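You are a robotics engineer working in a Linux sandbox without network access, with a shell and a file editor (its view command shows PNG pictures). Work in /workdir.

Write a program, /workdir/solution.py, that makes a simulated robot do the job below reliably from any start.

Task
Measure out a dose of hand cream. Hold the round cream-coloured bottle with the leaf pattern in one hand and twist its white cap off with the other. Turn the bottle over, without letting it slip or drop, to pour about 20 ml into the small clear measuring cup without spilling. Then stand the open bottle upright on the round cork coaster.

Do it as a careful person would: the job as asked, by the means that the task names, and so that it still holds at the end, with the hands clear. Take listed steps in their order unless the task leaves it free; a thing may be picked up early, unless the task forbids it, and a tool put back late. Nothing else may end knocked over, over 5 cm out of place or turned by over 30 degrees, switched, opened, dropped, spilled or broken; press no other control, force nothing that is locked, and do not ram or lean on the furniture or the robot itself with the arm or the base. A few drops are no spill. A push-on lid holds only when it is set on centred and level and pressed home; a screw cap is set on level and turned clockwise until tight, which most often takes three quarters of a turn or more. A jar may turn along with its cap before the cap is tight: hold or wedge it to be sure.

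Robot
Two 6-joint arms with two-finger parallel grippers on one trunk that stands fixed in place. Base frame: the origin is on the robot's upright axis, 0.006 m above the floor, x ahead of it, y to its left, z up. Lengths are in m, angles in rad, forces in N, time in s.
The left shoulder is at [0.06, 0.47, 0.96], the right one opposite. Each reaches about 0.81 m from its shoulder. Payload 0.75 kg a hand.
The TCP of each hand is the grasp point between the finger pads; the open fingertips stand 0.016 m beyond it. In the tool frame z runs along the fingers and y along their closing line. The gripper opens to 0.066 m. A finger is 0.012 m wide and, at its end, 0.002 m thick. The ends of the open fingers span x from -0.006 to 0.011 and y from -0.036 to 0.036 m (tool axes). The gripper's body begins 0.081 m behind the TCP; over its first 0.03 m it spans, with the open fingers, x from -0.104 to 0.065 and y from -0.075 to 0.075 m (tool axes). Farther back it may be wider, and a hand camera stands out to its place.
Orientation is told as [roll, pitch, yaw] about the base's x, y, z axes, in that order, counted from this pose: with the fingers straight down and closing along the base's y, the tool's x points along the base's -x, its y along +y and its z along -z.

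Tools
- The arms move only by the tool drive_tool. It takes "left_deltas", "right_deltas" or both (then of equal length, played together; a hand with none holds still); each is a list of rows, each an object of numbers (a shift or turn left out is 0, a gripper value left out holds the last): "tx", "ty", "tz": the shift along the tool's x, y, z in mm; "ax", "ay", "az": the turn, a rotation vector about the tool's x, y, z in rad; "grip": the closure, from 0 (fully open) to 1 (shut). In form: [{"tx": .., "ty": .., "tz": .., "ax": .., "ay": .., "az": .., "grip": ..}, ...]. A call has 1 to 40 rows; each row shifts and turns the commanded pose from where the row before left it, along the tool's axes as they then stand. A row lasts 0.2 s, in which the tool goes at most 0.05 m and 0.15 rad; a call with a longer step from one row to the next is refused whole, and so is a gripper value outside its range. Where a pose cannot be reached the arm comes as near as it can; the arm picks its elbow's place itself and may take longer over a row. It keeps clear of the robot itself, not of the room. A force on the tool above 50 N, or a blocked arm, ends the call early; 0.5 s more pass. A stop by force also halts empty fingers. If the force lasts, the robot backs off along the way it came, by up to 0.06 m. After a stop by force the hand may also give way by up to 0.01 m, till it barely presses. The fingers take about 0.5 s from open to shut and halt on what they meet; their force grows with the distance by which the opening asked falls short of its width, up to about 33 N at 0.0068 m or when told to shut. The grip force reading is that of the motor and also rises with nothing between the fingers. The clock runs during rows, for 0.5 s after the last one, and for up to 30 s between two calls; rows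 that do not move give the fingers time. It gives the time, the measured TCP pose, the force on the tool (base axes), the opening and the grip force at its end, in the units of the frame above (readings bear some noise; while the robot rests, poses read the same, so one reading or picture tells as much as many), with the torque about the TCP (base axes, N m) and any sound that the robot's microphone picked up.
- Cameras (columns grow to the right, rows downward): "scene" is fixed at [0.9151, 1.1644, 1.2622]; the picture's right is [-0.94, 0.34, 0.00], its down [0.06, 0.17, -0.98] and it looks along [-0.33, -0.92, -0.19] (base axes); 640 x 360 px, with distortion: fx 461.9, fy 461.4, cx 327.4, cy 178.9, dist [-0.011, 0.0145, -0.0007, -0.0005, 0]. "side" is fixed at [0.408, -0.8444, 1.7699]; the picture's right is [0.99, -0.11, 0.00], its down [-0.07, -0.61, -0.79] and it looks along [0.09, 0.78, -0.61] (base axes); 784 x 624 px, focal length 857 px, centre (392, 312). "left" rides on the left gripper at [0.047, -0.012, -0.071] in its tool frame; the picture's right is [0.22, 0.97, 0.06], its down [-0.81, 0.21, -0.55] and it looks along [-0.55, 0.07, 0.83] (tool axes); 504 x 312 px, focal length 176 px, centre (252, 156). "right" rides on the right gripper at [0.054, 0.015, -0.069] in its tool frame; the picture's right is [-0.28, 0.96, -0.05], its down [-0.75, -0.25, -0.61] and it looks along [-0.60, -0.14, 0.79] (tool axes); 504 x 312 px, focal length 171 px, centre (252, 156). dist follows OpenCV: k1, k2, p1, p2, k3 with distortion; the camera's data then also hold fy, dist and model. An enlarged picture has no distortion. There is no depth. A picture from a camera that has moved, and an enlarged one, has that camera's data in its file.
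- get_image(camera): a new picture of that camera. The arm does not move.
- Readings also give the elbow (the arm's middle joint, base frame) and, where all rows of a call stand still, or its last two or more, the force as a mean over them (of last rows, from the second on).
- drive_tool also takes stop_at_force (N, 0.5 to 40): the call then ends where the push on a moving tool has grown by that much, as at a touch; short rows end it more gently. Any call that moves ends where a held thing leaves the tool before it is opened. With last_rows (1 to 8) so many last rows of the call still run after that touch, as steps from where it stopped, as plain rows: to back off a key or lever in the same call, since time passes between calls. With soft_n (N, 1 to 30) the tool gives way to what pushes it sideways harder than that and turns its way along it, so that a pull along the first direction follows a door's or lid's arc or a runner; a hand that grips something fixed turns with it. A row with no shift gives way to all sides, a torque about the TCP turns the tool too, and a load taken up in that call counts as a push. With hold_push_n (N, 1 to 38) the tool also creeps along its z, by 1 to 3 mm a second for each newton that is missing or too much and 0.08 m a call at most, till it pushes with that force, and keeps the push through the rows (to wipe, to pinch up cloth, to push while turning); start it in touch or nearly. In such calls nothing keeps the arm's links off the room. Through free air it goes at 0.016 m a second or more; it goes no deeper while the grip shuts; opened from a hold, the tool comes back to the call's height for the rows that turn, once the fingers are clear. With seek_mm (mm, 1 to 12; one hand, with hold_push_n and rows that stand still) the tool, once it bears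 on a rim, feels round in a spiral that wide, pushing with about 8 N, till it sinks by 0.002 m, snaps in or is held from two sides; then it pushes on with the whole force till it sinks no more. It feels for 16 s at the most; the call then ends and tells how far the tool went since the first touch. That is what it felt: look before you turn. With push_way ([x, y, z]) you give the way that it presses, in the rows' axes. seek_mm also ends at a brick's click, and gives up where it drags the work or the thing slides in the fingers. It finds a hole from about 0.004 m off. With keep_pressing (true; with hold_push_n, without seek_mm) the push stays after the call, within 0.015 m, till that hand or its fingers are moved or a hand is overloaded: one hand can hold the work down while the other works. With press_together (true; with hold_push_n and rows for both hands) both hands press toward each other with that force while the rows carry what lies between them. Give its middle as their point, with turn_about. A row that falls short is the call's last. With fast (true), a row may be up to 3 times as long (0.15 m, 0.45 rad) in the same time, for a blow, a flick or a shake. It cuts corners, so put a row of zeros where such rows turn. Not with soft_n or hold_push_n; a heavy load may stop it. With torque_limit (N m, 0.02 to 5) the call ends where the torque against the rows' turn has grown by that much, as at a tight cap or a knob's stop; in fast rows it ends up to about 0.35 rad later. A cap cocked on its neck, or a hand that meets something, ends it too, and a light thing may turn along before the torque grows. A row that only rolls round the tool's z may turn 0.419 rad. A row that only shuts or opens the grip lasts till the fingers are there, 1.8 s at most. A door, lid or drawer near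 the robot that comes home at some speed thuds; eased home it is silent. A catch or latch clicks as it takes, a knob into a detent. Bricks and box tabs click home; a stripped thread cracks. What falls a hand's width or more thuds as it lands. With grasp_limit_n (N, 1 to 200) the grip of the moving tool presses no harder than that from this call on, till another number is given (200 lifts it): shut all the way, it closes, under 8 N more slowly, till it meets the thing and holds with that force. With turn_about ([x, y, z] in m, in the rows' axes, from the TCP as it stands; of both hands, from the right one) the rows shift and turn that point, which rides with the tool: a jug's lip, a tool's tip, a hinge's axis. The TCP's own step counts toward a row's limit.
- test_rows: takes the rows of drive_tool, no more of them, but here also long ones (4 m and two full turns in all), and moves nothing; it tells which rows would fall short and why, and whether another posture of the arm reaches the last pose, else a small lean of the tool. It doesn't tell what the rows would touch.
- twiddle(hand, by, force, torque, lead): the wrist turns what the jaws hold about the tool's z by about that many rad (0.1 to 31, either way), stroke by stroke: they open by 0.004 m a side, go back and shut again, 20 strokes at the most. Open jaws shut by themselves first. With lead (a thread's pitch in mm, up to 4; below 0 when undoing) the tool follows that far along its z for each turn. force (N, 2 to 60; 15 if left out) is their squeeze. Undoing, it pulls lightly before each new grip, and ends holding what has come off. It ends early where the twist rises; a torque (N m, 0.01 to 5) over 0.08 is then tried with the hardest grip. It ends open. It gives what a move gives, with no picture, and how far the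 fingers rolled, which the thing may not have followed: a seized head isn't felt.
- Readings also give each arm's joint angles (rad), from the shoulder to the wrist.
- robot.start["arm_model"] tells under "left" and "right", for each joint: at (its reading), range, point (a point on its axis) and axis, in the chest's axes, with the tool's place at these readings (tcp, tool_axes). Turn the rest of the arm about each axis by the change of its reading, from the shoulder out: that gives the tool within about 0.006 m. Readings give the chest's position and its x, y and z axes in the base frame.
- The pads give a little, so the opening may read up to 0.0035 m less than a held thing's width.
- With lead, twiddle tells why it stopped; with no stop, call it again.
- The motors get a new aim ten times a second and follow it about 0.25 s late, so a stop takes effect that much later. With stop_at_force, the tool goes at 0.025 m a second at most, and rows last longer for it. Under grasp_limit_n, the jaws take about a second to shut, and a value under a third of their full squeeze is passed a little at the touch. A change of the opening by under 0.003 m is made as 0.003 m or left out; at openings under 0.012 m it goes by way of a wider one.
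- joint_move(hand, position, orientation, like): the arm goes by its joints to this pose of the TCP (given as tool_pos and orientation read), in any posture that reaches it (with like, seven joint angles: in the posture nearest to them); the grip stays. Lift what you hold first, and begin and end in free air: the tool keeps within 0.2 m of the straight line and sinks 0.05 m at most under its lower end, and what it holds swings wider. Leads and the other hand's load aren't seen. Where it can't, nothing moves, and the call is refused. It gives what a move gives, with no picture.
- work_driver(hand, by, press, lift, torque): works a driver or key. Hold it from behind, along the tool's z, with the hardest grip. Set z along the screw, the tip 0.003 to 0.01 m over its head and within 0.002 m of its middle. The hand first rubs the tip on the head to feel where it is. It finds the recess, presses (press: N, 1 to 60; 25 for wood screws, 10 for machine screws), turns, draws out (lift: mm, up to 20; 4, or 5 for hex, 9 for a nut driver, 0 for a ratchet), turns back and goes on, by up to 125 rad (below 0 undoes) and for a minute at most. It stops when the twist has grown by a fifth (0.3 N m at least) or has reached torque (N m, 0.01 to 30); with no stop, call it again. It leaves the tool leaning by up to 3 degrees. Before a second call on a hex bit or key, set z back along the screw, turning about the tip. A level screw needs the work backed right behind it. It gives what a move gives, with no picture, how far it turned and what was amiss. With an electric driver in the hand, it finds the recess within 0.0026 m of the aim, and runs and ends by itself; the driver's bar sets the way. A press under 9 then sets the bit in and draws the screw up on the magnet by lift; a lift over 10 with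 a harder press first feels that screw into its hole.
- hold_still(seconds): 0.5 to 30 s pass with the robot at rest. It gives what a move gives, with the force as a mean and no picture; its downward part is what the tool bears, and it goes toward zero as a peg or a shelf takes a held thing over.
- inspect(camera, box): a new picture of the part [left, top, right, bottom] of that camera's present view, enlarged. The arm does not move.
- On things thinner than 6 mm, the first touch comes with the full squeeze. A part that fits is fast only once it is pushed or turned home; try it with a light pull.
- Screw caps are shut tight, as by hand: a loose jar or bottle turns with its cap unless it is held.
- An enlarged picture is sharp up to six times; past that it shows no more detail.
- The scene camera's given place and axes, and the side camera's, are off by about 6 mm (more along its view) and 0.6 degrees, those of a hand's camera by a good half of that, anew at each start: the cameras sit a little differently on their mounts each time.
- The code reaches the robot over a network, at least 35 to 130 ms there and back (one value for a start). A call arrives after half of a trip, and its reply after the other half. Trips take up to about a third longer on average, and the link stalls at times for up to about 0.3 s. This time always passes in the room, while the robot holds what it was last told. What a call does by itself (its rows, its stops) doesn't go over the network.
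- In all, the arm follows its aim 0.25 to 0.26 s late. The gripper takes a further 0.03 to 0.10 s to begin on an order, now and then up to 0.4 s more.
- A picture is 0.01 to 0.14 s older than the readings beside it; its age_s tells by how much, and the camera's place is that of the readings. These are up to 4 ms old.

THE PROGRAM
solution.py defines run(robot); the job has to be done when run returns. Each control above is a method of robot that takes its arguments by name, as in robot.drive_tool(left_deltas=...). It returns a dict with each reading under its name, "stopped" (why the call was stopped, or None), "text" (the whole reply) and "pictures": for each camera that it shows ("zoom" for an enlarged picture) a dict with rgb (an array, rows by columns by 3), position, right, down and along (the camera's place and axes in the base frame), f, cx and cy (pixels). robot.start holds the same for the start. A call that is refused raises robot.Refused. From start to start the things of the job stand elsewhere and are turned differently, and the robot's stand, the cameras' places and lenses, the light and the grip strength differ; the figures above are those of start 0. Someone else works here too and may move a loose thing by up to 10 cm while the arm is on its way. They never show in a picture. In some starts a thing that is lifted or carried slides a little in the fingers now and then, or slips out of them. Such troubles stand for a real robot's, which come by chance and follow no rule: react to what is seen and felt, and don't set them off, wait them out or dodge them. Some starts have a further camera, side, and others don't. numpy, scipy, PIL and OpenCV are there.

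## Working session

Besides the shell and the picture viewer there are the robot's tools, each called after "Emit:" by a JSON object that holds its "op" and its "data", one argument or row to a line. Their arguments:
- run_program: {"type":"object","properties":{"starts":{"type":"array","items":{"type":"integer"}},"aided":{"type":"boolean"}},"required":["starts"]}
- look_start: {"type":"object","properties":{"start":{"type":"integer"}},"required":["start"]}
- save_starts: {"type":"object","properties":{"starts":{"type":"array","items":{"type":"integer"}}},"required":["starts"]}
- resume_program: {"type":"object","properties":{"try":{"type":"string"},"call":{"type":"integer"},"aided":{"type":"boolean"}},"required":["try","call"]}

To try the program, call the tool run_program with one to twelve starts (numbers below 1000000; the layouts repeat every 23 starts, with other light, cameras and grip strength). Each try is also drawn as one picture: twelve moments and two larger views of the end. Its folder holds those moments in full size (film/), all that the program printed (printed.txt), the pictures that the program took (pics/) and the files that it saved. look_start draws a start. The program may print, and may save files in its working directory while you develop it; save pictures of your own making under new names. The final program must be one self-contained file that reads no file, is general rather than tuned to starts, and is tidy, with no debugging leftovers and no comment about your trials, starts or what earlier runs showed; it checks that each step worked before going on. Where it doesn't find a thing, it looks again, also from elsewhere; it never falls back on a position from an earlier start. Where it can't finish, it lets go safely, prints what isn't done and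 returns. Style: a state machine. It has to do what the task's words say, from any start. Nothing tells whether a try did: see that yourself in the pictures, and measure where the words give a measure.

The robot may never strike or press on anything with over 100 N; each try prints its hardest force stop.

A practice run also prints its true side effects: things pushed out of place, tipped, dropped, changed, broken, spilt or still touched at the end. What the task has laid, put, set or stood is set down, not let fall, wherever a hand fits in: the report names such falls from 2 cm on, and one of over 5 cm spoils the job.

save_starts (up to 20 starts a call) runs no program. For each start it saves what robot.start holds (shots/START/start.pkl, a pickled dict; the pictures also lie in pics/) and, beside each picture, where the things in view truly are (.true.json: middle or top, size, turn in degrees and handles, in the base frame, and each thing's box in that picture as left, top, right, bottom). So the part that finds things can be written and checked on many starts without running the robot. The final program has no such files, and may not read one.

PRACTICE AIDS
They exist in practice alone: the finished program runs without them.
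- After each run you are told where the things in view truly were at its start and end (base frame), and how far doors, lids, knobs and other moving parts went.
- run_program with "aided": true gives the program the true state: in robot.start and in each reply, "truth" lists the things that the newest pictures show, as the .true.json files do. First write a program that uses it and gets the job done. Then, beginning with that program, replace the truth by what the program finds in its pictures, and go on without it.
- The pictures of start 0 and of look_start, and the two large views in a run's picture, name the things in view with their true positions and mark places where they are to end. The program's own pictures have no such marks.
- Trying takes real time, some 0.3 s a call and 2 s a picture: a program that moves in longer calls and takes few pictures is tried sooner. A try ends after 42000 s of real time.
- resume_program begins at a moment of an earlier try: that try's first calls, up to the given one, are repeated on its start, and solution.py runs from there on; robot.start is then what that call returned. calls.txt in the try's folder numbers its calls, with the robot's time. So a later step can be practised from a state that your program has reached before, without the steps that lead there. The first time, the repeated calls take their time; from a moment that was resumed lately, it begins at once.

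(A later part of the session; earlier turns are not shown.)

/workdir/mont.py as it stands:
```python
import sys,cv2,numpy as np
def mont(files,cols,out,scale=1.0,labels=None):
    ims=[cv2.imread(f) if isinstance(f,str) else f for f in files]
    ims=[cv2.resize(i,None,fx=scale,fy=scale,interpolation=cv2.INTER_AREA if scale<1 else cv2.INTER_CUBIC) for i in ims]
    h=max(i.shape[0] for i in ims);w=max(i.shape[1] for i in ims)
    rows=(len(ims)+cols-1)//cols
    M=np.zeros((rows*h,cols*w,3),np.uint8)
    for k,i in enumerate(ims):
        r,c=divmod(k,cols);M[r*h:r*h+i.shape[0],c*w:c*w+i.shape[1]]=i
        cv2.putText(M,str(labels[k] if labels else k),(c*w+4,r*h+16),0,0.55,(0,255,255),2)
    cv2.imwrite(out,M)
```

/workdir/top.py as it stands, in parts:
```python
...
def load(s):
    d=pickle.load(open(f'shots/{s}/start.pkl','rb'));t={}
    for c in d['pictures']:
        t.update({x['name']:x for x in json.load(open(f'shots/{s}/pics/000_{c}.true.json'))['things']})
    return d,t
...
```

```bash
cd /workdir && cat src/e_rig.py src/f_gauge.py dbg.py
```

```text
# ---------------------------------------------------------------------------- moving and looking

class Rig:
    """Moves the arms and takes pictures, in calibrated coordinates."""

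    def __init__(self, robot):
        self.robot, self.pictures = robot, dict(robot.start["pictures"])
        self.time = robot.start["time_s"]
        self.arms = {name: Arm(name, robot.start) for name in HANDS}
        self.world = World(self.arms, self.pictures)
        self.fixed_cameras = [name for name in self.pictures if name not in HANDS]

    def call(self, control, **arguments):
        reply = getattr(self.robot, control)(**arguments)
        self.time = reply.get("time_s", self.time)
        for arm in self.arms.values():
            if arm.name + "_joint angles" in reply:
                arm.read(reply)
        return reply

    def jump(self, hand, stance):
        """Goes to a stance given outright, so that the commanded pose is known."""
        arm = self.arms[hand]
        orientation = Rotation.from_matrix(arm.axes_at(stance) * [-1, 1, -1]).as_euler("xyz")
        self.call("joint_move", hand=hand, position=stance[:3].tolist(), orientation=orientation.tolist())
        arm.aim = stance

    def drive(self, hand, stances, grip=None, **options):
        """One row to each stance. Returns why the arm was stopped, if it was."""
        arm = self.arms[hand]
        for first in range(0, len(stances), 40):
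            rows = []
            for stance in stances[first:first + 40]:
                axes = arm.axes_at(arm.aim)
                turn = Rotation.from_matrix(axes.T @ arm.axes_at(stance)).as_rotvec()
                step = np.r_[1000 * (stance - arm.aim)[:3] @ axes, turn]
                rows.append(dict(zip(("tx", "ty", "tz", "ax", "ay", "az"), step.tolist())))
                arm.aim = stance
            if grip is not None:
                rows[0]["grip"] = grip
            stopped = self.call("drive_tool", **{hand + "_deltas": rows}, **options)["stopped"]
            if stopped:
                arm.aim = arm.stance()
                return stopped
        return None

    def line(self, hand, start, end, speed=0.12, spin=0.6):
        """The stances of a straight move, eased in and out, one for each row."""
        arm, change = self.arms[hand], end - start
        turn = norm(change[3:]) + angle(arm.heading(start), arm.heading(end))
        count = int(np.ceil(max(norm(change[:3]) / speed, turn / spin) / 0.2 + 1e-9))
        steps = np.r_[0.5, np.ones(count - 1), 0.5] if count > 1 else np.ones(1)
        return [start + change * part for part in np.cumsum(steps) / steps.sum()]

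    def move(self, hand, stance, speed=0.12, spin=0.6, **options):
        return self.drive(hand, self.line(hand, self.arms[hand].aim, stance, speed, spin), **options)

    def grip(self, hand, closure, **options):
        self.drive(hand, [self.arms[hand].aim] * 3, grip=closure, **options)
        return self.arms[hand].width

    def tool_at(self, hand, stance):
        """The true place and axes that the tool has when its readings are those of a stance."""
        arm = self.arms[hand]
        return self.world.tool(hand, {hand: (arm.joints_at(stance), arm.loaded)})[:2]

    def correction(self, hand, tcp, axes, goal):
        """The change of stance that takes a true tool pose to a goal."""
        point, target, direction, wanted = goal
        turn = np.zeros(2)
        pivots = np.column_stack([skew(UP) @ self.arms[hand].heading(tcp), axes[:, 2]])
        if direction is not None:
            slope = -skew(axes @ direction) @ pivots
            turn = np.linalg.solve(slope.T @ slope + 0.02 * np.eye(2), slope.T @ (wanted - axes @ direction))
        return np.r_[target - tcp - rot(pivots @ turn) @ axes @ point, turn]

    def stance_for(self, hand, goal, pitch, roll):
        """The stance, near a pitch and roll, that meets a goal.

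        A goal is a point in the tool's frame and its target in the base frame, then a direction in
        the tool's frame and the one wanted of it (or None twice, to keep pitch and roll).
        """
        stance = np.r_[goal[1], pitch, roll]
        stance[:3] -= self.arms[hand].axes_at(stance) @ goal[0]
        for _ in range(8):
            change = self.correction(hand, *self.tool_at(hand, stance), goal)
            stance = stance + change
            if norm(change) < 3e-4:
                break
        return stance

    def settle(self, hand, goal, within=0.001, tries=5):
        """Takes up sag and friction till the readings meet a goal. Returns the miss that is left."""
        arm = self.arms[hand]
        for attempt in range(tries + 1):
            change = self.correction(hand, *self.world.tool(hand)[:2], goal)
            if attempt == tries or ((np.abs(change[:3]) < within).all() and norm(change[3:]) < 0.8 * DEG):
                return change[:3]
            self.move(hand, arm.aim + change * (0.9 if attempt < 2 else 0.7), speed=0.04)

    def lens(self, camera, moment=None):
        return Lens(self.pictures[camera], *self.world.camera(camera, moment)[:2])

    def view(self, camera, box=None):
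        """A new picture, or an enlarged one of a box."""
        if box is None:
            picture = self.call("get_image", camera=camera)["pictures"][camera]
        else:
            picture = self.call("inspect", camera=camera, box=box)["pictures"]["zoom"]
        if camera in HANDS:
            (eye, axes), (mount, mount_axes) = picture_pose(picture), self.world.mounts[camera]
            self.arms[camera].sharpen(eye - axes @ mount_axes.T @ mount, axes @ mount_axes.T)
        return View(picture, *self.world.camera(camera)[:2], camera, self.world.now())

    def zoom(self, camera, points, margin):
        """An enlarged picture of some points with a margin in metres; None if they are out of view."""
        lens = self.lens(camera)
        pixels = lens.project(points)
        if lens.inside(pixels).mean() < 0.3:
            return None
        pixels = np.clip(pixels, 0, lens.size)
        low, high = pixels.min(0), pixels.max(0)
        half = np.maximum((high - low) / 2 + margin * lens.pixels_per_metre(points.mean(0)), lens.size / 12)
        half = np.minimum(half, lens.size / 2)
        middle = np.clip((low + high) / 2, half, lens.size - half)
        return self.view(camera, np.round(np.r_[middle - half, middle + half]).astype(int).tolist())

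    def spot(self, camera, shape, place, slack=0.0):
        """Looks for a thing near where it is believed to be."""
        foot, axis, _ = self.world.pose(place)
        sideways, depth, turn = self.world.doubt(camera, place)
        reach = 3 * sideways + 0.005 + slack
        view = self.zoom(camera, self.lens(camera).contour(shape, foot, axis)[0], reach)
        if view is None:
            return Match(None, shape, foot, axis)
        scale = (2.5 * depth + slack) / norm(foot - view.eye)
        tilt = 1e-4 if shape.kind == "finger" else max(turn, 0.02)
        return view.fit(shape, *view.search(shape, foot, axis, reach, 2 * turn, min(scale, 0.3)), tilt)

    def calibrate_fingers(self, hand):
        """Ties a hand's camera to its open fingertips."""
        found = 0
        for side in (-1, 1):
            place = self.world.held(hand, [0, side * self.arms[hand].width / 2, 0], UP, 0.0002, 0.003)
            match = self.spot(hand, Fingertip(side, self.world.tool(hand)[1]), place)
            if match.seen > 0.7 and self.world.surprise(match, place) < 8:
                self.world.learn(match, place)
                found += 1
        return found == 2


# ---------------------------------------------------------------------------- the level in the cup

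class Gauge:
    """Reads the cream's level where it meets the cup's far wall, seen through the opening.

    The wood tints the clear wall red; the cream is as pale as the bottle's neck.
    """
    HEIGHTS = np.arange(0.0085, 0.0525, 0.00025)
    RADII = 0.01635 + 0.137 * (HEIGHTS - HEIGHTS[0])
    MILLILITRES = np.r_[0, np.cumsum(np.pi * RADII[1:] * RADII[:-1] * np.diff(HEIGHTS))] * 1e6
    RIM_RADIUS = 0.0218

    def __init__(self, lens, cup, bottle):
        away = unit((cup - lens.eye) * [1, 1, 0])
        turns = np.linspace(-1.25, 1.25, 41)
        spokes = np.outer(np.cos(turns), away) + np.outer(np.sin(turns), skew(UP) @ away)
        wall = cup + self.HEIGHTS[:, None, None] * UP + self.RADII[:, None, None] * spokes
        rays = lens.eye - wall
        at_rim = wall + rays * ((cup[2] + CUP.height - wall[..., 2]) / rays[..., 2])[..., None]
        on_the_way = wall[::4, :, None] + rays[::4, :, None] * np.linspace(0.1, 0.8, 30)[:, None]
        hidden = OPENED.contains(on_the_way, *bottle, margin=0.003).any(-1).repeat(4, 0)
        self.pixels = lens.project(wall)
        self.open = (norm((at_rim - cup)[..., :2]) < self.RIM_RADIUS) & lens.inside(self.pixels) & ~hidden
        self.neck = lens.project(bottle[0] + np.outer(np.linspace(0.135, 0.165, 20), bottle[1]))

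    def least(self):
        """The smallest amount that shows in this view."""
        wide = self.open.sum(1) >= 16
        return self.MILLILITRES[wide.argmax() if wide.any() else -1]

    def read(self, view):
        """The amount in ml (None while no level shows), and the share of the wall that cream covers."""
        rgb = cv2.GaussianBlur(view.rgb.astype("f4"), (0, 0), 1.5) + 4
        redness = np.log(rgb[..., 0] / rgb[..., 1])
        wall, pale = view.sample(redness, self.pixels), np.median(view.sample(redness, self.neck))
        light = view.sample(rgb, self.pixels)[..., 1]
        if self.open.sum() < 200:
            return None, 0.0
        usual = np.percentile(light[self.open], 70)
        shown = self.open & (light > 0.5 * usual) & (light < 1.6 * usual)
        tinted = np.percentile(wall[shown], 80)
        cream = np.clip((0.6 * pale + 0.4 * tinted - 0.01 - wall) / 0.03, -1, 1) * shown
        self.trace = pale, tinted, cream
        score = np.cumsum(cream, axis=0)
        top, wet = score.argmax(0), score.max(0) > 3
        covered = (cream > 0.5).sum() / shown.sum()
        if wet.sum() < 10:
            return None, covered
        level = int(np.percentile(top[wet], 35))
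        telling = shown[max(level - 6, 0)]
        if (wet & telling).sum() < max(10, 0.8 * telling.sum()):
            return None, covered
        near = wet & (np.abs(top - level) < 16)
        return self.MILLILITRES[top[near]].mean(), covered
"""development-only hooks: logging, overlays, checkpoints"""
import pickle,os,time,numpy as np,cv2
np.set_printoptions(precision=4,suppress=True,linewidth=220)
S=dict(n=0,truth={},last=None)
NM={'bottle':'hand cream bottle','cup':'measuring cup','coaster':'cork coaster'}
def install(g,verbose=True):
    Rig,View,World=g['Rig'],g['View'],g['World']
    os.makedirs('dbg',exist_ok=True)
    call=Rig.call
    def call2(self,control,**k):
        t0=time.time();r=call(self,control,**k);S['n']+=1;S['last']=r
        with open('wall.txt','a') as f: print(S['n'],control,self.time,'%.1f'%(time.time()-t0),file=f)
        if 'truth' in r: S['truth']={t['name']:t for t in r['truth']}
        if control in('drive_tool','joint_move','twiddle','hold_still'):
            with open('joints.txt','a') as f:
                for h,a in self.arms.items():
                    if h+'_deltas' in k: print(S['n'],int(h=='right'),int(a.loaded),*a.joints_at(a.aim).round(4),*a.joints.round(4),*a.force,file=f)
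        if r['stopped']: print(f"[{S['n']}] STOPPED",control,r['stopped'])
        for l in r['text'].split('\n'):
            if any(w in l for w in('short','sound','heard','microphone')): print(f"[{S['n']}] TEXT",l)
        return r
    Rig.call=call2
    spot=Rig.spot
    def spot2(self,camera,shape,place,*a,**k):
        d=self.world.doubt(camera,place);f=self.world.pose(place)[0]
        m=spot(self,camera,shape,place,*a,**k)
        if m.view is None: print('   spot',camera,shape.kind,'out of view');return m
        s=self.world.surprise(m,place) if m.evidence is not None else -1
        print(f"   [{S['n']}] spot {camera} {shape.kind} share {m.share:.2f} seen {m.seen:.2f} surprise {s:.1f} doubt {d[0]*1e3:.1f} moved",((m.foot-f)*1e3).round(1))
        overlay(m,f'{m.seen:.2f} s{s:.1f}');return m
    Rig.spot=spot2
def overlay(m,txt=''):
    im=m.view.rgb[...,::-1].copy()
    for u in m.view.contour(m.shape,m.foot,m.axis)[1]:
        if np.abs(u).max()<5000: cv2.circle(im,tuple(np.round(u*8).astype(int)),7,(0,255,0),-1,cv2.LINE_AA,3)
    cv2.putText(im,txt,(4,im.shape[0]-6),0,.6,(0,255,255),2)
    cv2.imwrite(f"dbg/{S['n']:03d}_{m.view.camera}_{m.shape.kind}.jpg",im)
def show(rig,h,tag=''):
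    a=rig.arms[h];e=a.stance()-a.aim
    print(f"[{S['n']}] {tag} t={rig.time} {h} aim",a.aim[:3],np.degrees(a.aim[3:]).round(1),'lag',(e[:3]*1e3).round(1),np.degrees(e[3:]).round(1),'F',a.force,'T',S['last'].get(h+'_wrist_torque'),'w',a.width,S['last'].get(h+'_gripper_force'),'q',a.joints[3:].round(2))
def truth(rig,h=None):
    for n in('hand cream bottle','lid'):
        t=S['truth'].get(n)
        if t:
            e=''
            if h: p,R,_=rig.world.tool(h);e=(R.T@(np.array(t['centre'])-p)*1e3).round(1)
            print('      ',n[-6:],*[f'{k}={v}' for k,v in t.items() if k not in('size','box','name')],'in tool',e)
def checkpoint(obj,rig,name):
    r=rig.robot;rig.robot=None;pickle.dump((obj,S['n']),open(name+'.pkl','wb'));rig.robot=r;print('CHECKPOINT',name,'call',S['n'])
def restore(path):
    obj,S['n']=pickle.load(open(path,'rb'));return obj
```

```bash
cd /workdir && ls runs; cat runs/008_start1/solution.py; echo ------; cat runs/010_start1/solution.py
```

```text
003_start0
005_start1
006_start1
006_start12
006_start14
006_start22
007_start1
007_start12
008_start1
009_start1
010_start1
011_start1
012_start1
013_start1
014_start1
015_start1
import sys; sys.path.insert(0,'/workdir')
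import core,dbg,time
from core import *
from dbg import show,truth
dbg.install(vars(core))
def run(robot):
    rig=Rig(robot);W=rig.world;T={t['name']:t for t in robot.start['truth']}
    th={k:(s,W.standing(np.array(T[dbg.NM[k]]['centre']),.01)) for k,s in(('bottle',CAPPED),('cup',CUP),('coaster',COASTER))}
    def look(cam,ks=th):
        for k in ks:
            m=rig.spot(cam,*th[k])
            if m.seen>.5 and m.share>.7 and W.surprise(m,th[k][1])<10: W.learn(m,th[k][1])
    look('scene')
    B=W.pose(th['bottle'][1])[0]
    for h,s in(('left',1),('right',-1)):
        a=rig.arms[h];print(a.zero,a.lengths,a.joints,a.joints_at(a.stance()))
        rig.jump(h,np.r_[a.shoulder+a.heading(B)*.3+UP*.3,60*DEG,0])
        print(rig.calibrate_fingers(h));look(h)
        rig.move(h,np.r_[a.shoulder+a.heading(B)*.42+UP*.22,30*DEG,s*100*DEG]);look(h)
        rig.move(h,np.r_[a.shoulder+a.heading(B)*.36+UP*.2,50*DEG,0]);look(h)
        print(np.degrees(W.values[W.offsets[h]]),W.values[W.mount_errors[h]])
    print('table',W.table,[W.pose(p)[0] for s,p in th.values()],[W.values[s] for s in W.sizes.values()])
    h='right';a=rig.arms[h];al=20*DEG;up=np.array([-np.cos(al),0,-np.sin(al)])
    def goal(back): return (np.array([.003,0,back]),W.pose(th['bottle'][1])[0]+UP*.08,up,UP)
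    for back in(.12,.06):
        rig.move(h,rig.stance_for(h,goal(back),al,0));show(rig,h);print(rig.settle(h,goal(back),.002 if back>.1 else .001));show(rig,h)
        look(h,['bottle','cup'])
    dbg.checkpoint((rig,th),rig,'pre')
    for back in(.035,.02,.003):
        rig.move(h,a.aim+rig.correction(h,*W.tool(h)[:2],goal(back)),speed=.04);print(rig.settle(h,goal(back),tries=0),rig.settle(h,goal(back),tries=2));show(rig,h);truth(rig,h)
    look(h,['bottle']);look('left',['bottle'])
    rig.grip(h,1);show(rig,h);truth(rig,h)
    rig.spot(h,*th['bottle']);rig.spot('left',*th['bottle']);rig.spot('scene',*th['bottle']);truth(rig,h)
    p,R,_=W.tool(h);held=W.held(h,R.T@(W.pose(th['bottle'][1])[0]-p),R.T@UP);a.loaded=True
    for dz in(.01,.01,.03):
        rig.move(h,a.aim+[0,0,dz,0,0],speed=.04);show(rig,h);truth(rig,h)
    for c in(h,'left','scene'): rig.spot(c,CAPPED,held);truth(rig,h)
    dbg.checkpoint((rig,th,held),rig,'lift')
    rig.move(h,a.aim+[0,0,.05,0,0],speed=.04)
    for r in(45,90,135,170,90,0):
        rig.move(h,np.r_[a.aim[:4],r*DEG]);rig.spot(h,CAPPED,held);rig.spot('scene',CAPPED,held);show(rig,h);truth(rig,h)
------
import sys; sys.path.insert(0,'/workdir')
import core,dbg,time
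from core import *
from dbg import show,truth
dbg.install(vars(core))
def run(robot):
    rig,th=dbg.restore('/workdir/runs/008_start1/pre.pkl');rig.robot=robot;W=rig.world
    P,Q='right','left';p,q=rig.arms[P],rig.arms[Q]
    def look(cam,shape,place):
        m=rig.spot(cam,shape,place)
        if m.seen>.5 and m.share>.6 and W.surprise(m,place)<10: W.learn(m,place)
    def go(h,goal,pitch,roll,**k):
        a=rig.arms[h];s=rig.stance_for(h,goal,pitch,roll);t=s+a.aim-a.stance();print('go',h,s,a.reaches(t));rig.move(h,t,**k)
    al=8*DEG;up=np.array([-np.cos(al),0,-np.sin(al)])
    def goal(back): return (np.array([.003,0,back]),W.pose(th['bottle'][1])[0]+UP*.085,up,UP)
    for back in(.06,.035,.02,.003):
        go(P,goal(back),al,0,speed=.04);print(rig.settle(P,goal(back),.002,3));show(rig,P)
    truth(rig,P);rig.grip(P,1);show(rig,P);truth(rig,P)
    t,R,_=W.tool(P);held=W.held(P,R.T@(W.pose(th['bottle'][1])[0]-t),R.T@UP);p.loaded=True
    rig.move(P,p.aim+[0,0,.03,-3*DEG,0],speed=.04);rig.move(P,p.aim+[0,0,.03,0,0],speed=.04);show(rig,P);truth(rig,P)
    M=np.array([.44,.04,W.table+.19]);tilt=28*DEG
    ax=UP*np.cos(tilt)-q.heading(M)*np.sin(tilt)
    f,u=W.in_hand(held);g=(f+u*.162,M,u,ax)
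    go(P,g,20*DEG,0);print(rig.settle(P,g,.006));show(rig,P);truth(rig,P)
    look(Q,CAPPED,held);look('scene',CAPPED,held)
    def goal(back):
        f,u,_=W.pose(held);return (np.array([0,0,back]),f+u*.162,UP,-u)
    go(Q,goal(.085),62*DEG,0);look(Q,CAPPED,held)
    go(Q,goal(.075),62*DEG,80*DEG);look(Q,CAPPED,held)
    go(Q,goal(.06),62*DEG,165*DEG);rig.grip(Q,.25);look(Q,CAPPED,held)
    for back in(.035,.02,.009):
        go(Q,goal(back),62*DEG,165*DEG,speed=.04);print(rig.settle(Q,goal(back),.002,4));show(rig,Q);truth(rig,Q)
    show(rig,P)
    for c in('scene','side'):rig.zoom(c,np.array([M]),.1)
    rig.grip(Q,1);show(rig,Q);show(rig,P);truth(rig,Q)
    for i in range(6):
        rig.move(Q,q.aim+np.r_[-q.axes_at(q.aim)[:,2]*.001,0,-55*DEG]);show(rig,Q);show(rig,P);truth(rig,Q)
        if i in(2,3):rig.zoom('scene',np.array([M]),.1)
    for i in range(3):
        rig.move(Q,q.aim+np.r_[-q.axes_at(q.aim)[:,2]*.02,0,0],speed=.04);show(rig,Q);show(rig,P);truth(rig,Q)
    for c in('scene','side'):rig.zoom(c,np.array([M]),.04)
    rig.view(Q);rig.view(P)
    S=np.array([.52,.24,W.table])
    def goal(h): return (np.array([0,0,.017]),S+UP*h,UP,-UP)
    for h in(.2,.05,.02,.008,.003):
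        go(Q,goal(h),88*DEG,0);print(rig.settle(Q,goal(h),.002,0));show(rig,Q)
    truth(rig,Q);rig.grip(Q,.2);truth(rig,Q)
    go(Q,goal(.12),88*DEG,0);truth(rig,Q);rig.view(Q)
    dbg.checkpoint((rig,th,held),rig,'open')
```

```bash
cd /workdir && cat runs/012_start1/solution.py; echo ------; cat runs/015_start1/solution.py; cat runs/015_start1/printed.txt; cat top.py sd.py sp.py
```

```text
import sys; sys.path.insert(0,'/workdir')
import core,dbg,time
from core import *
from dbg import show,truth
dbg.install(vars(core))
def run(robot):
    rig,th,held=dbg.restore('/workdir/runs/010_start1/open.pkl');rig.robot=robot;W=rig.world
    P,Q='right','left';p,q=rig.arms[P],rig.arms[Q]
    def look(cam,shape,place):
        m=rig.spot(cam,shape,place)
        if m.seen>.5 and m.share>.6 and W.surprise(m,place)<10: W.learn(m,place)
    def go(h,goal,pitch,roll,**k):
        a=rig.arms[h];s=rig.stance_for(h,goal,pitch,roll);t=s+a.aim-a.stance();assert a.reaches(t);rig.move(h,t,**k)
    C=W.pose(th['cup'][1])[0]
    best=None
    for pit in range(30,80,5):
        for roll in range(-170,170,10):
            s=np.r_[.60,.04,W.table+.075,pit*DEG,roll*DEG]
            if q.reaches(s,.08):
                L=rig.lens(Q,{Q:(q.joints_at(s),False)});px=L.project(C+UP*.03);c=np.hypot(px[0]-252,px[1]-70)
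                if best is None or c<best[0]:best=c,s,L.eye
    print(best,q.stance());rig.jump(Q,np.r_[.52,.26,W.table+.13,60*DEG,0])
    f,u=W.in_hand(held)
    def goal(roll):
        tilt=np.arccos((p.axes_at(np.r_[C,20*DEG,roll])@u)[2])
        h=max(.085,.167*np.cos(tilt)+.03*np.sin(tilt)+.025)
        return (f+u*.167,W.pose(th['cup'][1])[0]+UP*h,None,None)
    for roll in(10,40,55):
        go(P,goal(roll*DEG),20*DEG,roll*DEG);show(rig,P);truth(rig,P)
    rig.move(Q,best[1]+[0,0,.015,0,0]);show(rig,Q);look(Q,*th['cup']);look(Q,OPENED,held);look('scene',OPENED,held);rig.view(P);rig.view(Q)
    dbg.checkpoint((rig,th,held),rig,'pour')
    for roll in range(60,125,5):
        go(P,goal(roll*DEG),20*DEG,roll*DEG,spin=.2);print(rig.settle(P,goal(roll*DEG),.004,0));rig.call('hold_still',seconds=1.0);show(rig,P)
        print(dbg.S['truth']['hand cream bottle'],dbg.S['truth']['measuring cup'])
        pts=np.array([C,C+UP*.1])
        rig.zoom(Q,pts,.02);rig.zoom('scene',pts,.02)
        if roll in(90,110):rig.view(P)
    print(dbg.S['last']['text'])
    go(P,goal(50*DEG),20*DEG,50*DEG);rig.zoom(Q,pts,.02);rig.zoom('scene',pts,.02)
------
import sys; sys.path.insert(0,'/workdir')
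import core,dbg,time
from core import *
from dbg import show,truth
dbg.install(vars(core))
def run(robot):
    rig,th,held=dbg.restore('/workdir/runs/012_start1/pour.pkl');rig.robot=robot;W=rig.world;dbg.S['n']=110
    P,Q='right','left';p,q=rig.arms[P],rig.arms[Q]
    def look(cam,shape,place):
        m=rig.spot(cam,shape,place)
        if m.seen>.5 and m.share>.6 and W.surprise(m,place)<10: W.learn(m,place)
    def go(h,goal,pitch,roll,**k):
        a=rig.arms[h];s=rig.stance_for(h,goal,pitch,roll);t=s+a.aim-a.stance();assert a.reaches(t);rig.move(h,t,**k)
    th['cup']=CUP,W.standing(np.array([.638,-.158]),.005);look(Q,*th['cup'])
    C=W.pose(th['cup'][1])[0]
    f,u=W.in_hand(held);pit=22*DEG
    def rollfor(t):
        rs=np.arange(30,170.,10)*DEG;return np.interp(t*DEG,[angle(rig.tool_at(P,np.r_[C+UP*.1,pit,r])[1]@u,UP) for r in rs],rs)
    def tilt(t,**k):
        go(P,(f+u*.167,C+UP*max(.09,.167*np.cos(t*DEG)+.055),None,None),pit,rollfor(t),**k);print(dbg.S['n'],rig.time,'tilt',dbg.S['truth']['hand cream bottle']['tilt'])
    pts=np.array([C,C+UP*.09]);vs=[];flow=0
    for t in(100,106,112):
        tilt(70);tilt(t);rig.call('hold_still',seconds=.5);ref=rig.zoom(P,pts,.015);vs.append((rig.time,ref))
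        i=0
        while flow<4 and(i<6 or flow):
            i+=1;rig.call('hold_still',seconds=.5);v=rig.zoom(P,pts,.015);vs.append((rig.time,v))
            g=C+np.stack(np.meshgrid(*[np.linspace(-.01,.01,7)]*2,np.linspace(.01,.06,25)),-1).reshape(-1,3)
            a,b=[w.sample(w.lab,w.project(g))[:,1] for w in(ref,v)];sh=np.mean(a-b>6);print(dbg.S['n'],rig.time,'change %.2f'%sh,flush=True)
            cv2.imwrite(f"dbg/{dbg.S['n']}_p.jpg",v.rgb[...,::-1])
            if flow or sh>.1:flow+=1
        if flow:break
    tilt(70,spin=.7,speed=.2);vs.append((rig.time,rig.zoom(P,pts,.015),rig.zoom(Q,pts,.03)))
    tilt(45);vs.append((rig.time,rig.view(P),rig.view(Q)))
    pts=np.array([C,C+UP*.055])
    vs.append([rig.zoom(c,pts,.02) for c in(P,Q,'scene')])
    rig.call('hold_still',seconds=2)
    vs.append([rig.zoom(c,pts,.02) for c in(P,Q)])
    dbg.checkpoint((rig,th,held,vs),rig,'poured')
   [111] spot left cup share 0.96 seen 0.96 surprise 0.9 doubt 4.9 moved [ 2.9  1.3 -0.7]
112 119.1 tilt 69
113 120.9 tilt 100
117 123.1 change 0.00
119 124.2 change 0.00
121 125.3 change 0.00
123 126.5 change 0.00
125 127.6 change 0.00
127 128.7 change 0.00
128 130.7 tilt 70
129 132.7 tilt 105
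133 134.9 change 0.00
135 136.0 change 0.00
137 137.1 change 0.00
139 138.2 change 0.00
141 139.4 change 0.00
143 140.5 change 0.00
144 142.6 tilt 70
145 144.8 tilt 112
149 147.0 change 0.16
151 148.1 change 0.22
153 149.2 change 0.30
155 150.3 change 0.36
156 152.5 tilt 70
159 154.9 tilt 44
CHECKPOINT poured call 167
import pickle,json,os,sys,numpy as np,cv2
from core import *
from mont import mont
def load(s):
    d=pickle.load(open(f'shots/{s}/start.pkl','rb'));t={}
    for c in d['pictures']:
        t.update({x['name']:x for x in json.load(open(f'shots/{s}/pics/000_{c}.true.json'))['things']})
    return d,t
if __name__=='__main__':
    best={}
    for s in sorted(map(int,os.listdir('shots'))):
        d,t=load(s);p=d['pictures']['side']['position'];best.setdefault(s%23,[]).append((np.hypot(p[0]-.65,p[1]*.5),s))
    ims=[];lab=[]
    for l in sorted(best):
        s=min(best[l])[1];d,t=load(s);p=d['pictures']['side'];v=View(p,*picture_pose(p));z=t['cork coaster']['centre'][2]-.002
        X,Y=np.meshgrid(np.arange(.95,.25,-.004),np.arange(.8,-.85,-.004),indexing='ij')
        im=v.sample(v.rgb,v.project(np.dstack([X,Y,X*0+z])))[...,::-1].copy()
        for y in(.47,-.47): cv2.circle(im,(int((.8-y)/.004),int((.95-.06)/.004)),int(.785/.004),(0,255,0),1)
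        ims.append(im);lab.append(f'{l}:{s}')
        print(l,*[f"{k[:4]} {t[k]['centre'][0]:.2f},{t[k]['centre'][1]:5.2f} L{np.hypot(t[k]['centre'][0]-.06,t[k]['centre'][1]-.47):.3f} R{np.hypot(t[k]['centre'][0]-.06,t[k]['centre'][1]+.47):.3f} |" for k in('hand cream bottle','measuring cup','cork coaster')])
    mont(ims,4,'v/a.png',labels=lab)
import sys,glob,os,cv2
from mont import mont
d=sorted(glob.glob('runs/*'),key=os.path.getmtime)[-1] if len(sys.argv)<2 or sys.argv[1]=='-' else sorted(glob.glob('runs/'+sys.argv[1]))[0]
fs=sorted(glob.glob(d+'/dbg/*'+(sys.argv[5] if len(sys.argv)>5 else '')+'*.jpg'))
lo,hi=(int(sys.argv[2]),int(sys.argv[3])) if len(sys.argv)>3 else (0,9999)
fs=[f for f in fs if lo<=int(os.path.basename(f).split('_')[0])<=hi]
cols=int(sys.argv[4]) if len(sys.argv)>4 else 4;w=min(504,1800//cols)
ims=[cv2.imread(f) for f in fs];ims=[cv2.resize(i,None,fx=(k:=min(w/i.shape[1],w*.62/i.shape[0])),fy=k,interpolation=cv2.INTER_AREA) for i in ims]
mont(ims,cols,'v/a.png',labels=[os.path.basename(f)[:-4] for f in fs]);print(d,len(fs))
import sys,glob,os,cv2
from mont import mont
d=sorted(glob.glob('runs/*'),key=os.path.getmtime)[-1] if sys.argv[1]=='-' else sorted(glob.glob('runs/'+sys.argv[1]+'*'))[0]
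cols=int(sys.argv[2]);w=min(784,1700//cols)
fs=[]
for a in sys.argv[3:]:
    lo,hi=(a.split('-')*2)[:2]
    for n in range(int(lo),int(hi)+1): fs+=sorted(glob.glob(f'{d}/pics/{n:03d}_*.png'))
ims=[cv2.imread(f) for f in fs];ims=[cv2.resize(i,None,fx=(k:=min(w/i.shape[1],w*.66/i.shape[0])),fy=k,interpolation=cv2.INTER_CUBIC) for i in ims]
mont(ims,cols,'v/a.png',labels=[os.path.basename(f)[:-4] for f in fs]);print(d,len(fs))
```

View /workdir/start0/pics/000_scene.png

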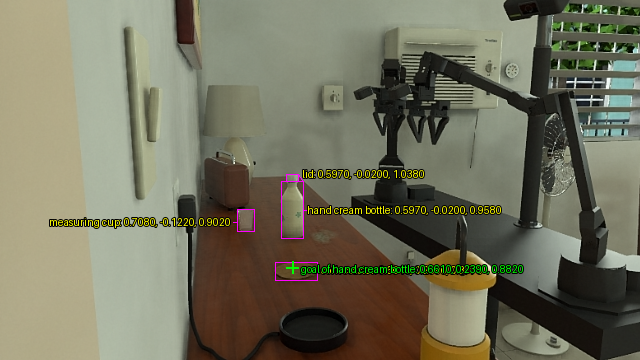

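View /workdir/start0/pics/000_side.png

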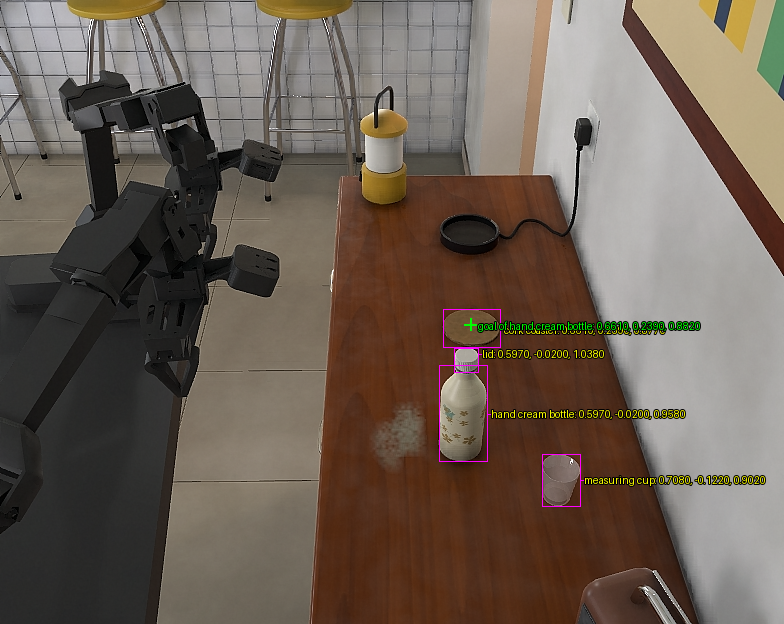

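```bash
cd /workdir && cat mont.py && python3 top.py && cp v/a.png v/top.png && ls shots | sort -n | tr '\n' ' ' && python3 - <<'E'
from top import *
ss=sorted(map(int,os.listdir('shots')))
ims=[];lab=[]
for s in ss[::8]:
    d,t=load(s)
    for c in('left','right','scene'):
        ims.append(cv2.resize(d['pictures'][c]['rgb'][...,::-1],(504,312)));lab.append(f'{s} {c}')
mont(ims[:18],3,'v/a.png',labels=lab)
E
```

```text
import sys,cv2,numpy as np
def mont(files,cols,out,scale=1.0,labels=None):
    ims=[cv2.imread(f) if isinstance(f,str) else f for f in files]
    ims=[cv2.resize(i,None,fx=scale,fy=scale,interpolation=cv2.INTER_AREA if scale<1 else cv2.INTER_CUBIC) for i in ims]
    h=max(i.shape[0] for i in ims);w=max(i.shape[1] for i in ims)
    rows=(len(ims)+cols-1)//cols
    M=np.zeros((rows*h,cols*w,3),np.uint8)
    for k,i in enumerate(ims):
        r,c=divmod(k,cols);M[r*h:r*h+i.shape[0],c*w:c*w+i.shape[1]]=i
        cv2.putText(M,str(labels[k] if labels else k),(c*w+4,r*h+16),0,0.55,(0,255,255),2)
    cv2.imwrite(out,M)
0 hand 0.60,-0.02 L0.727 R0.701 | meas 0.71,-0.12 L0.878 R0.736 | cork 0.66, 0.24 L0.644 R0.929 |
1 hand 0.47,-0.03 L0.651 R0.601 | meas 0.62,-0.16 L0.843 R0.640 | cork 0.70, 0.12 L0.734 R0.870 |
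2 hand 0.46,-0.48 L1.034 R0.403 | meas 0.76,-0.51 L1.200 R0.697 | cork 0.56,-0.39 L0.996 R0.504 |
3 hand 0.53, 0.13 L0.579 R0.758 | meas 0.63,-0.15 L0.841 R0.652 | cork 0.74, 0.14 L0.758 R0.914 |
4 hand 0.59,-0.04 L0.736 R0.681 | meas 0.60,-0.16 L0.834 R0.622 | cork 0.67, 0.18 L0.671 R0.887 |
5 hand 0.62,-0.26 L0.923 R0.603 | meas 0.76,-0.37 L1.089 R0.705 | cork 0.60,-0.12 L0.805 R0.642 |
6 hand 0.69, 0.15 L0.703 R0.884 | meas 0.53, 0.14 L0.573 R0.764 | cork 0.68, 0.29 L0.646 R0.977 |
7 hand 0.43,-0.04 L0.636 R0.567 | meas 0.74,-0.20 L0.955 R0.733 | cork 0.55, 0.02 L0.661 R0.690 |
8 hand 0.62, 0.06 L0.694 R0.765 | meas 0.59,-0.27 L0.913 R0.569 | cork 0.58, 0.20 L0.581 R0.849 |
9 hand 0.49, 0.11 L0.557 R0.724 | meas 0.57,-0.04 L0.725 R0.667 | cork 0.69, 0.08 L0.738 R0.831 |
10 hand 0.61,-0.10 L0.793 R0.666 | meas 0.58,-0.37 L0.986 R0.530 | cork 0.52, 0.12 L0.581 R0.746 |
11 hand 0.64,-0.08 L0.796 R0.696 | meas 0.50,-0.13 L0.742 R0.559 | cork 0.70, 0.09 L0.748 R0.848 |
12 hand 0.50, 0.00 L0.647 R0.647 | meas 0.63,-0.03 L0.755 R0.718 | cork 0.58, 0.27 L0.560 R0.902 |
13 hand 0.63,-0.01 L0.744 R0.735 | meas 0.57,-0.21 L0.848 R0.570 | cork 0.72, 0.14 L0.737 R0.897 |
14 hand 0.44, 0.05 L0.568 R0.648 | meas 0.57,-0.25 L0.883 R0.554 | cork 0.67, 0.06 L0.739 R0.810 |
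15 hand 0.48,-0.17 L0.770 R0.513 | meas 0.65,-0.36 L1.014 R0.600 | cork 0.60, 0.06 L0.679 R0.762 |
16 hand 0.62,-0.41 L1.042 R0.567 | meas 0.71,-0.36 L1.052 R0.661 | cork 0.58,-0.19 L0.842 R0.591 |
17 hand 0.60,-0.06 L0.758 R0.680 | meas 0.48,-0.26 L0.846 R0.474 | cork 0.70, 0.12 L0.732 R0.874 |
18 hand 0.50, 0.30 L0.472 R0.886 | meas 0.72, 0.14 L0.738 R0.902 | cork 0.68, 0.33 L0.636 R1.015 |
19 hand 0.41,-0.10 L0.672 R0.511 | meas 0.55,-0.22 L0.843 R0.550 | cork 0.68,-0.05 L0.811 R0.747 |
20 hand 0.67,-0.09 L0.827 R0.722 | meas 0.59,-0.11 L0.789 R0.641 | cork 0.52, 0.10 L0.588 R0.733 |
21 hand 0.57, 0.00 L0.689 R0.693 | meas 0.72,-0.17 L0.920 R0.729 | cork 0.71, 0.16 L0.723 R0.911 |
22 hand 0.53,-0.06 L0.707 R0.626 | meas 0.66,-0.10 L0.826 R0.708 | cork 0.56, 0.06 L0.644 R0.728 |
0 1 2 3 4 5 6 7 8 9 10 11 12 13 14 15 16 17 18 19 20 21 22 23 24 25 26 27 28 29 30 31 32 33 34 35 36 37 38 39 100 257 1003 4567 9999 12345 54321 77777 100001 222222 271828 314159 333334 456789 500000 612345 700007 812346 900001 999999 
```

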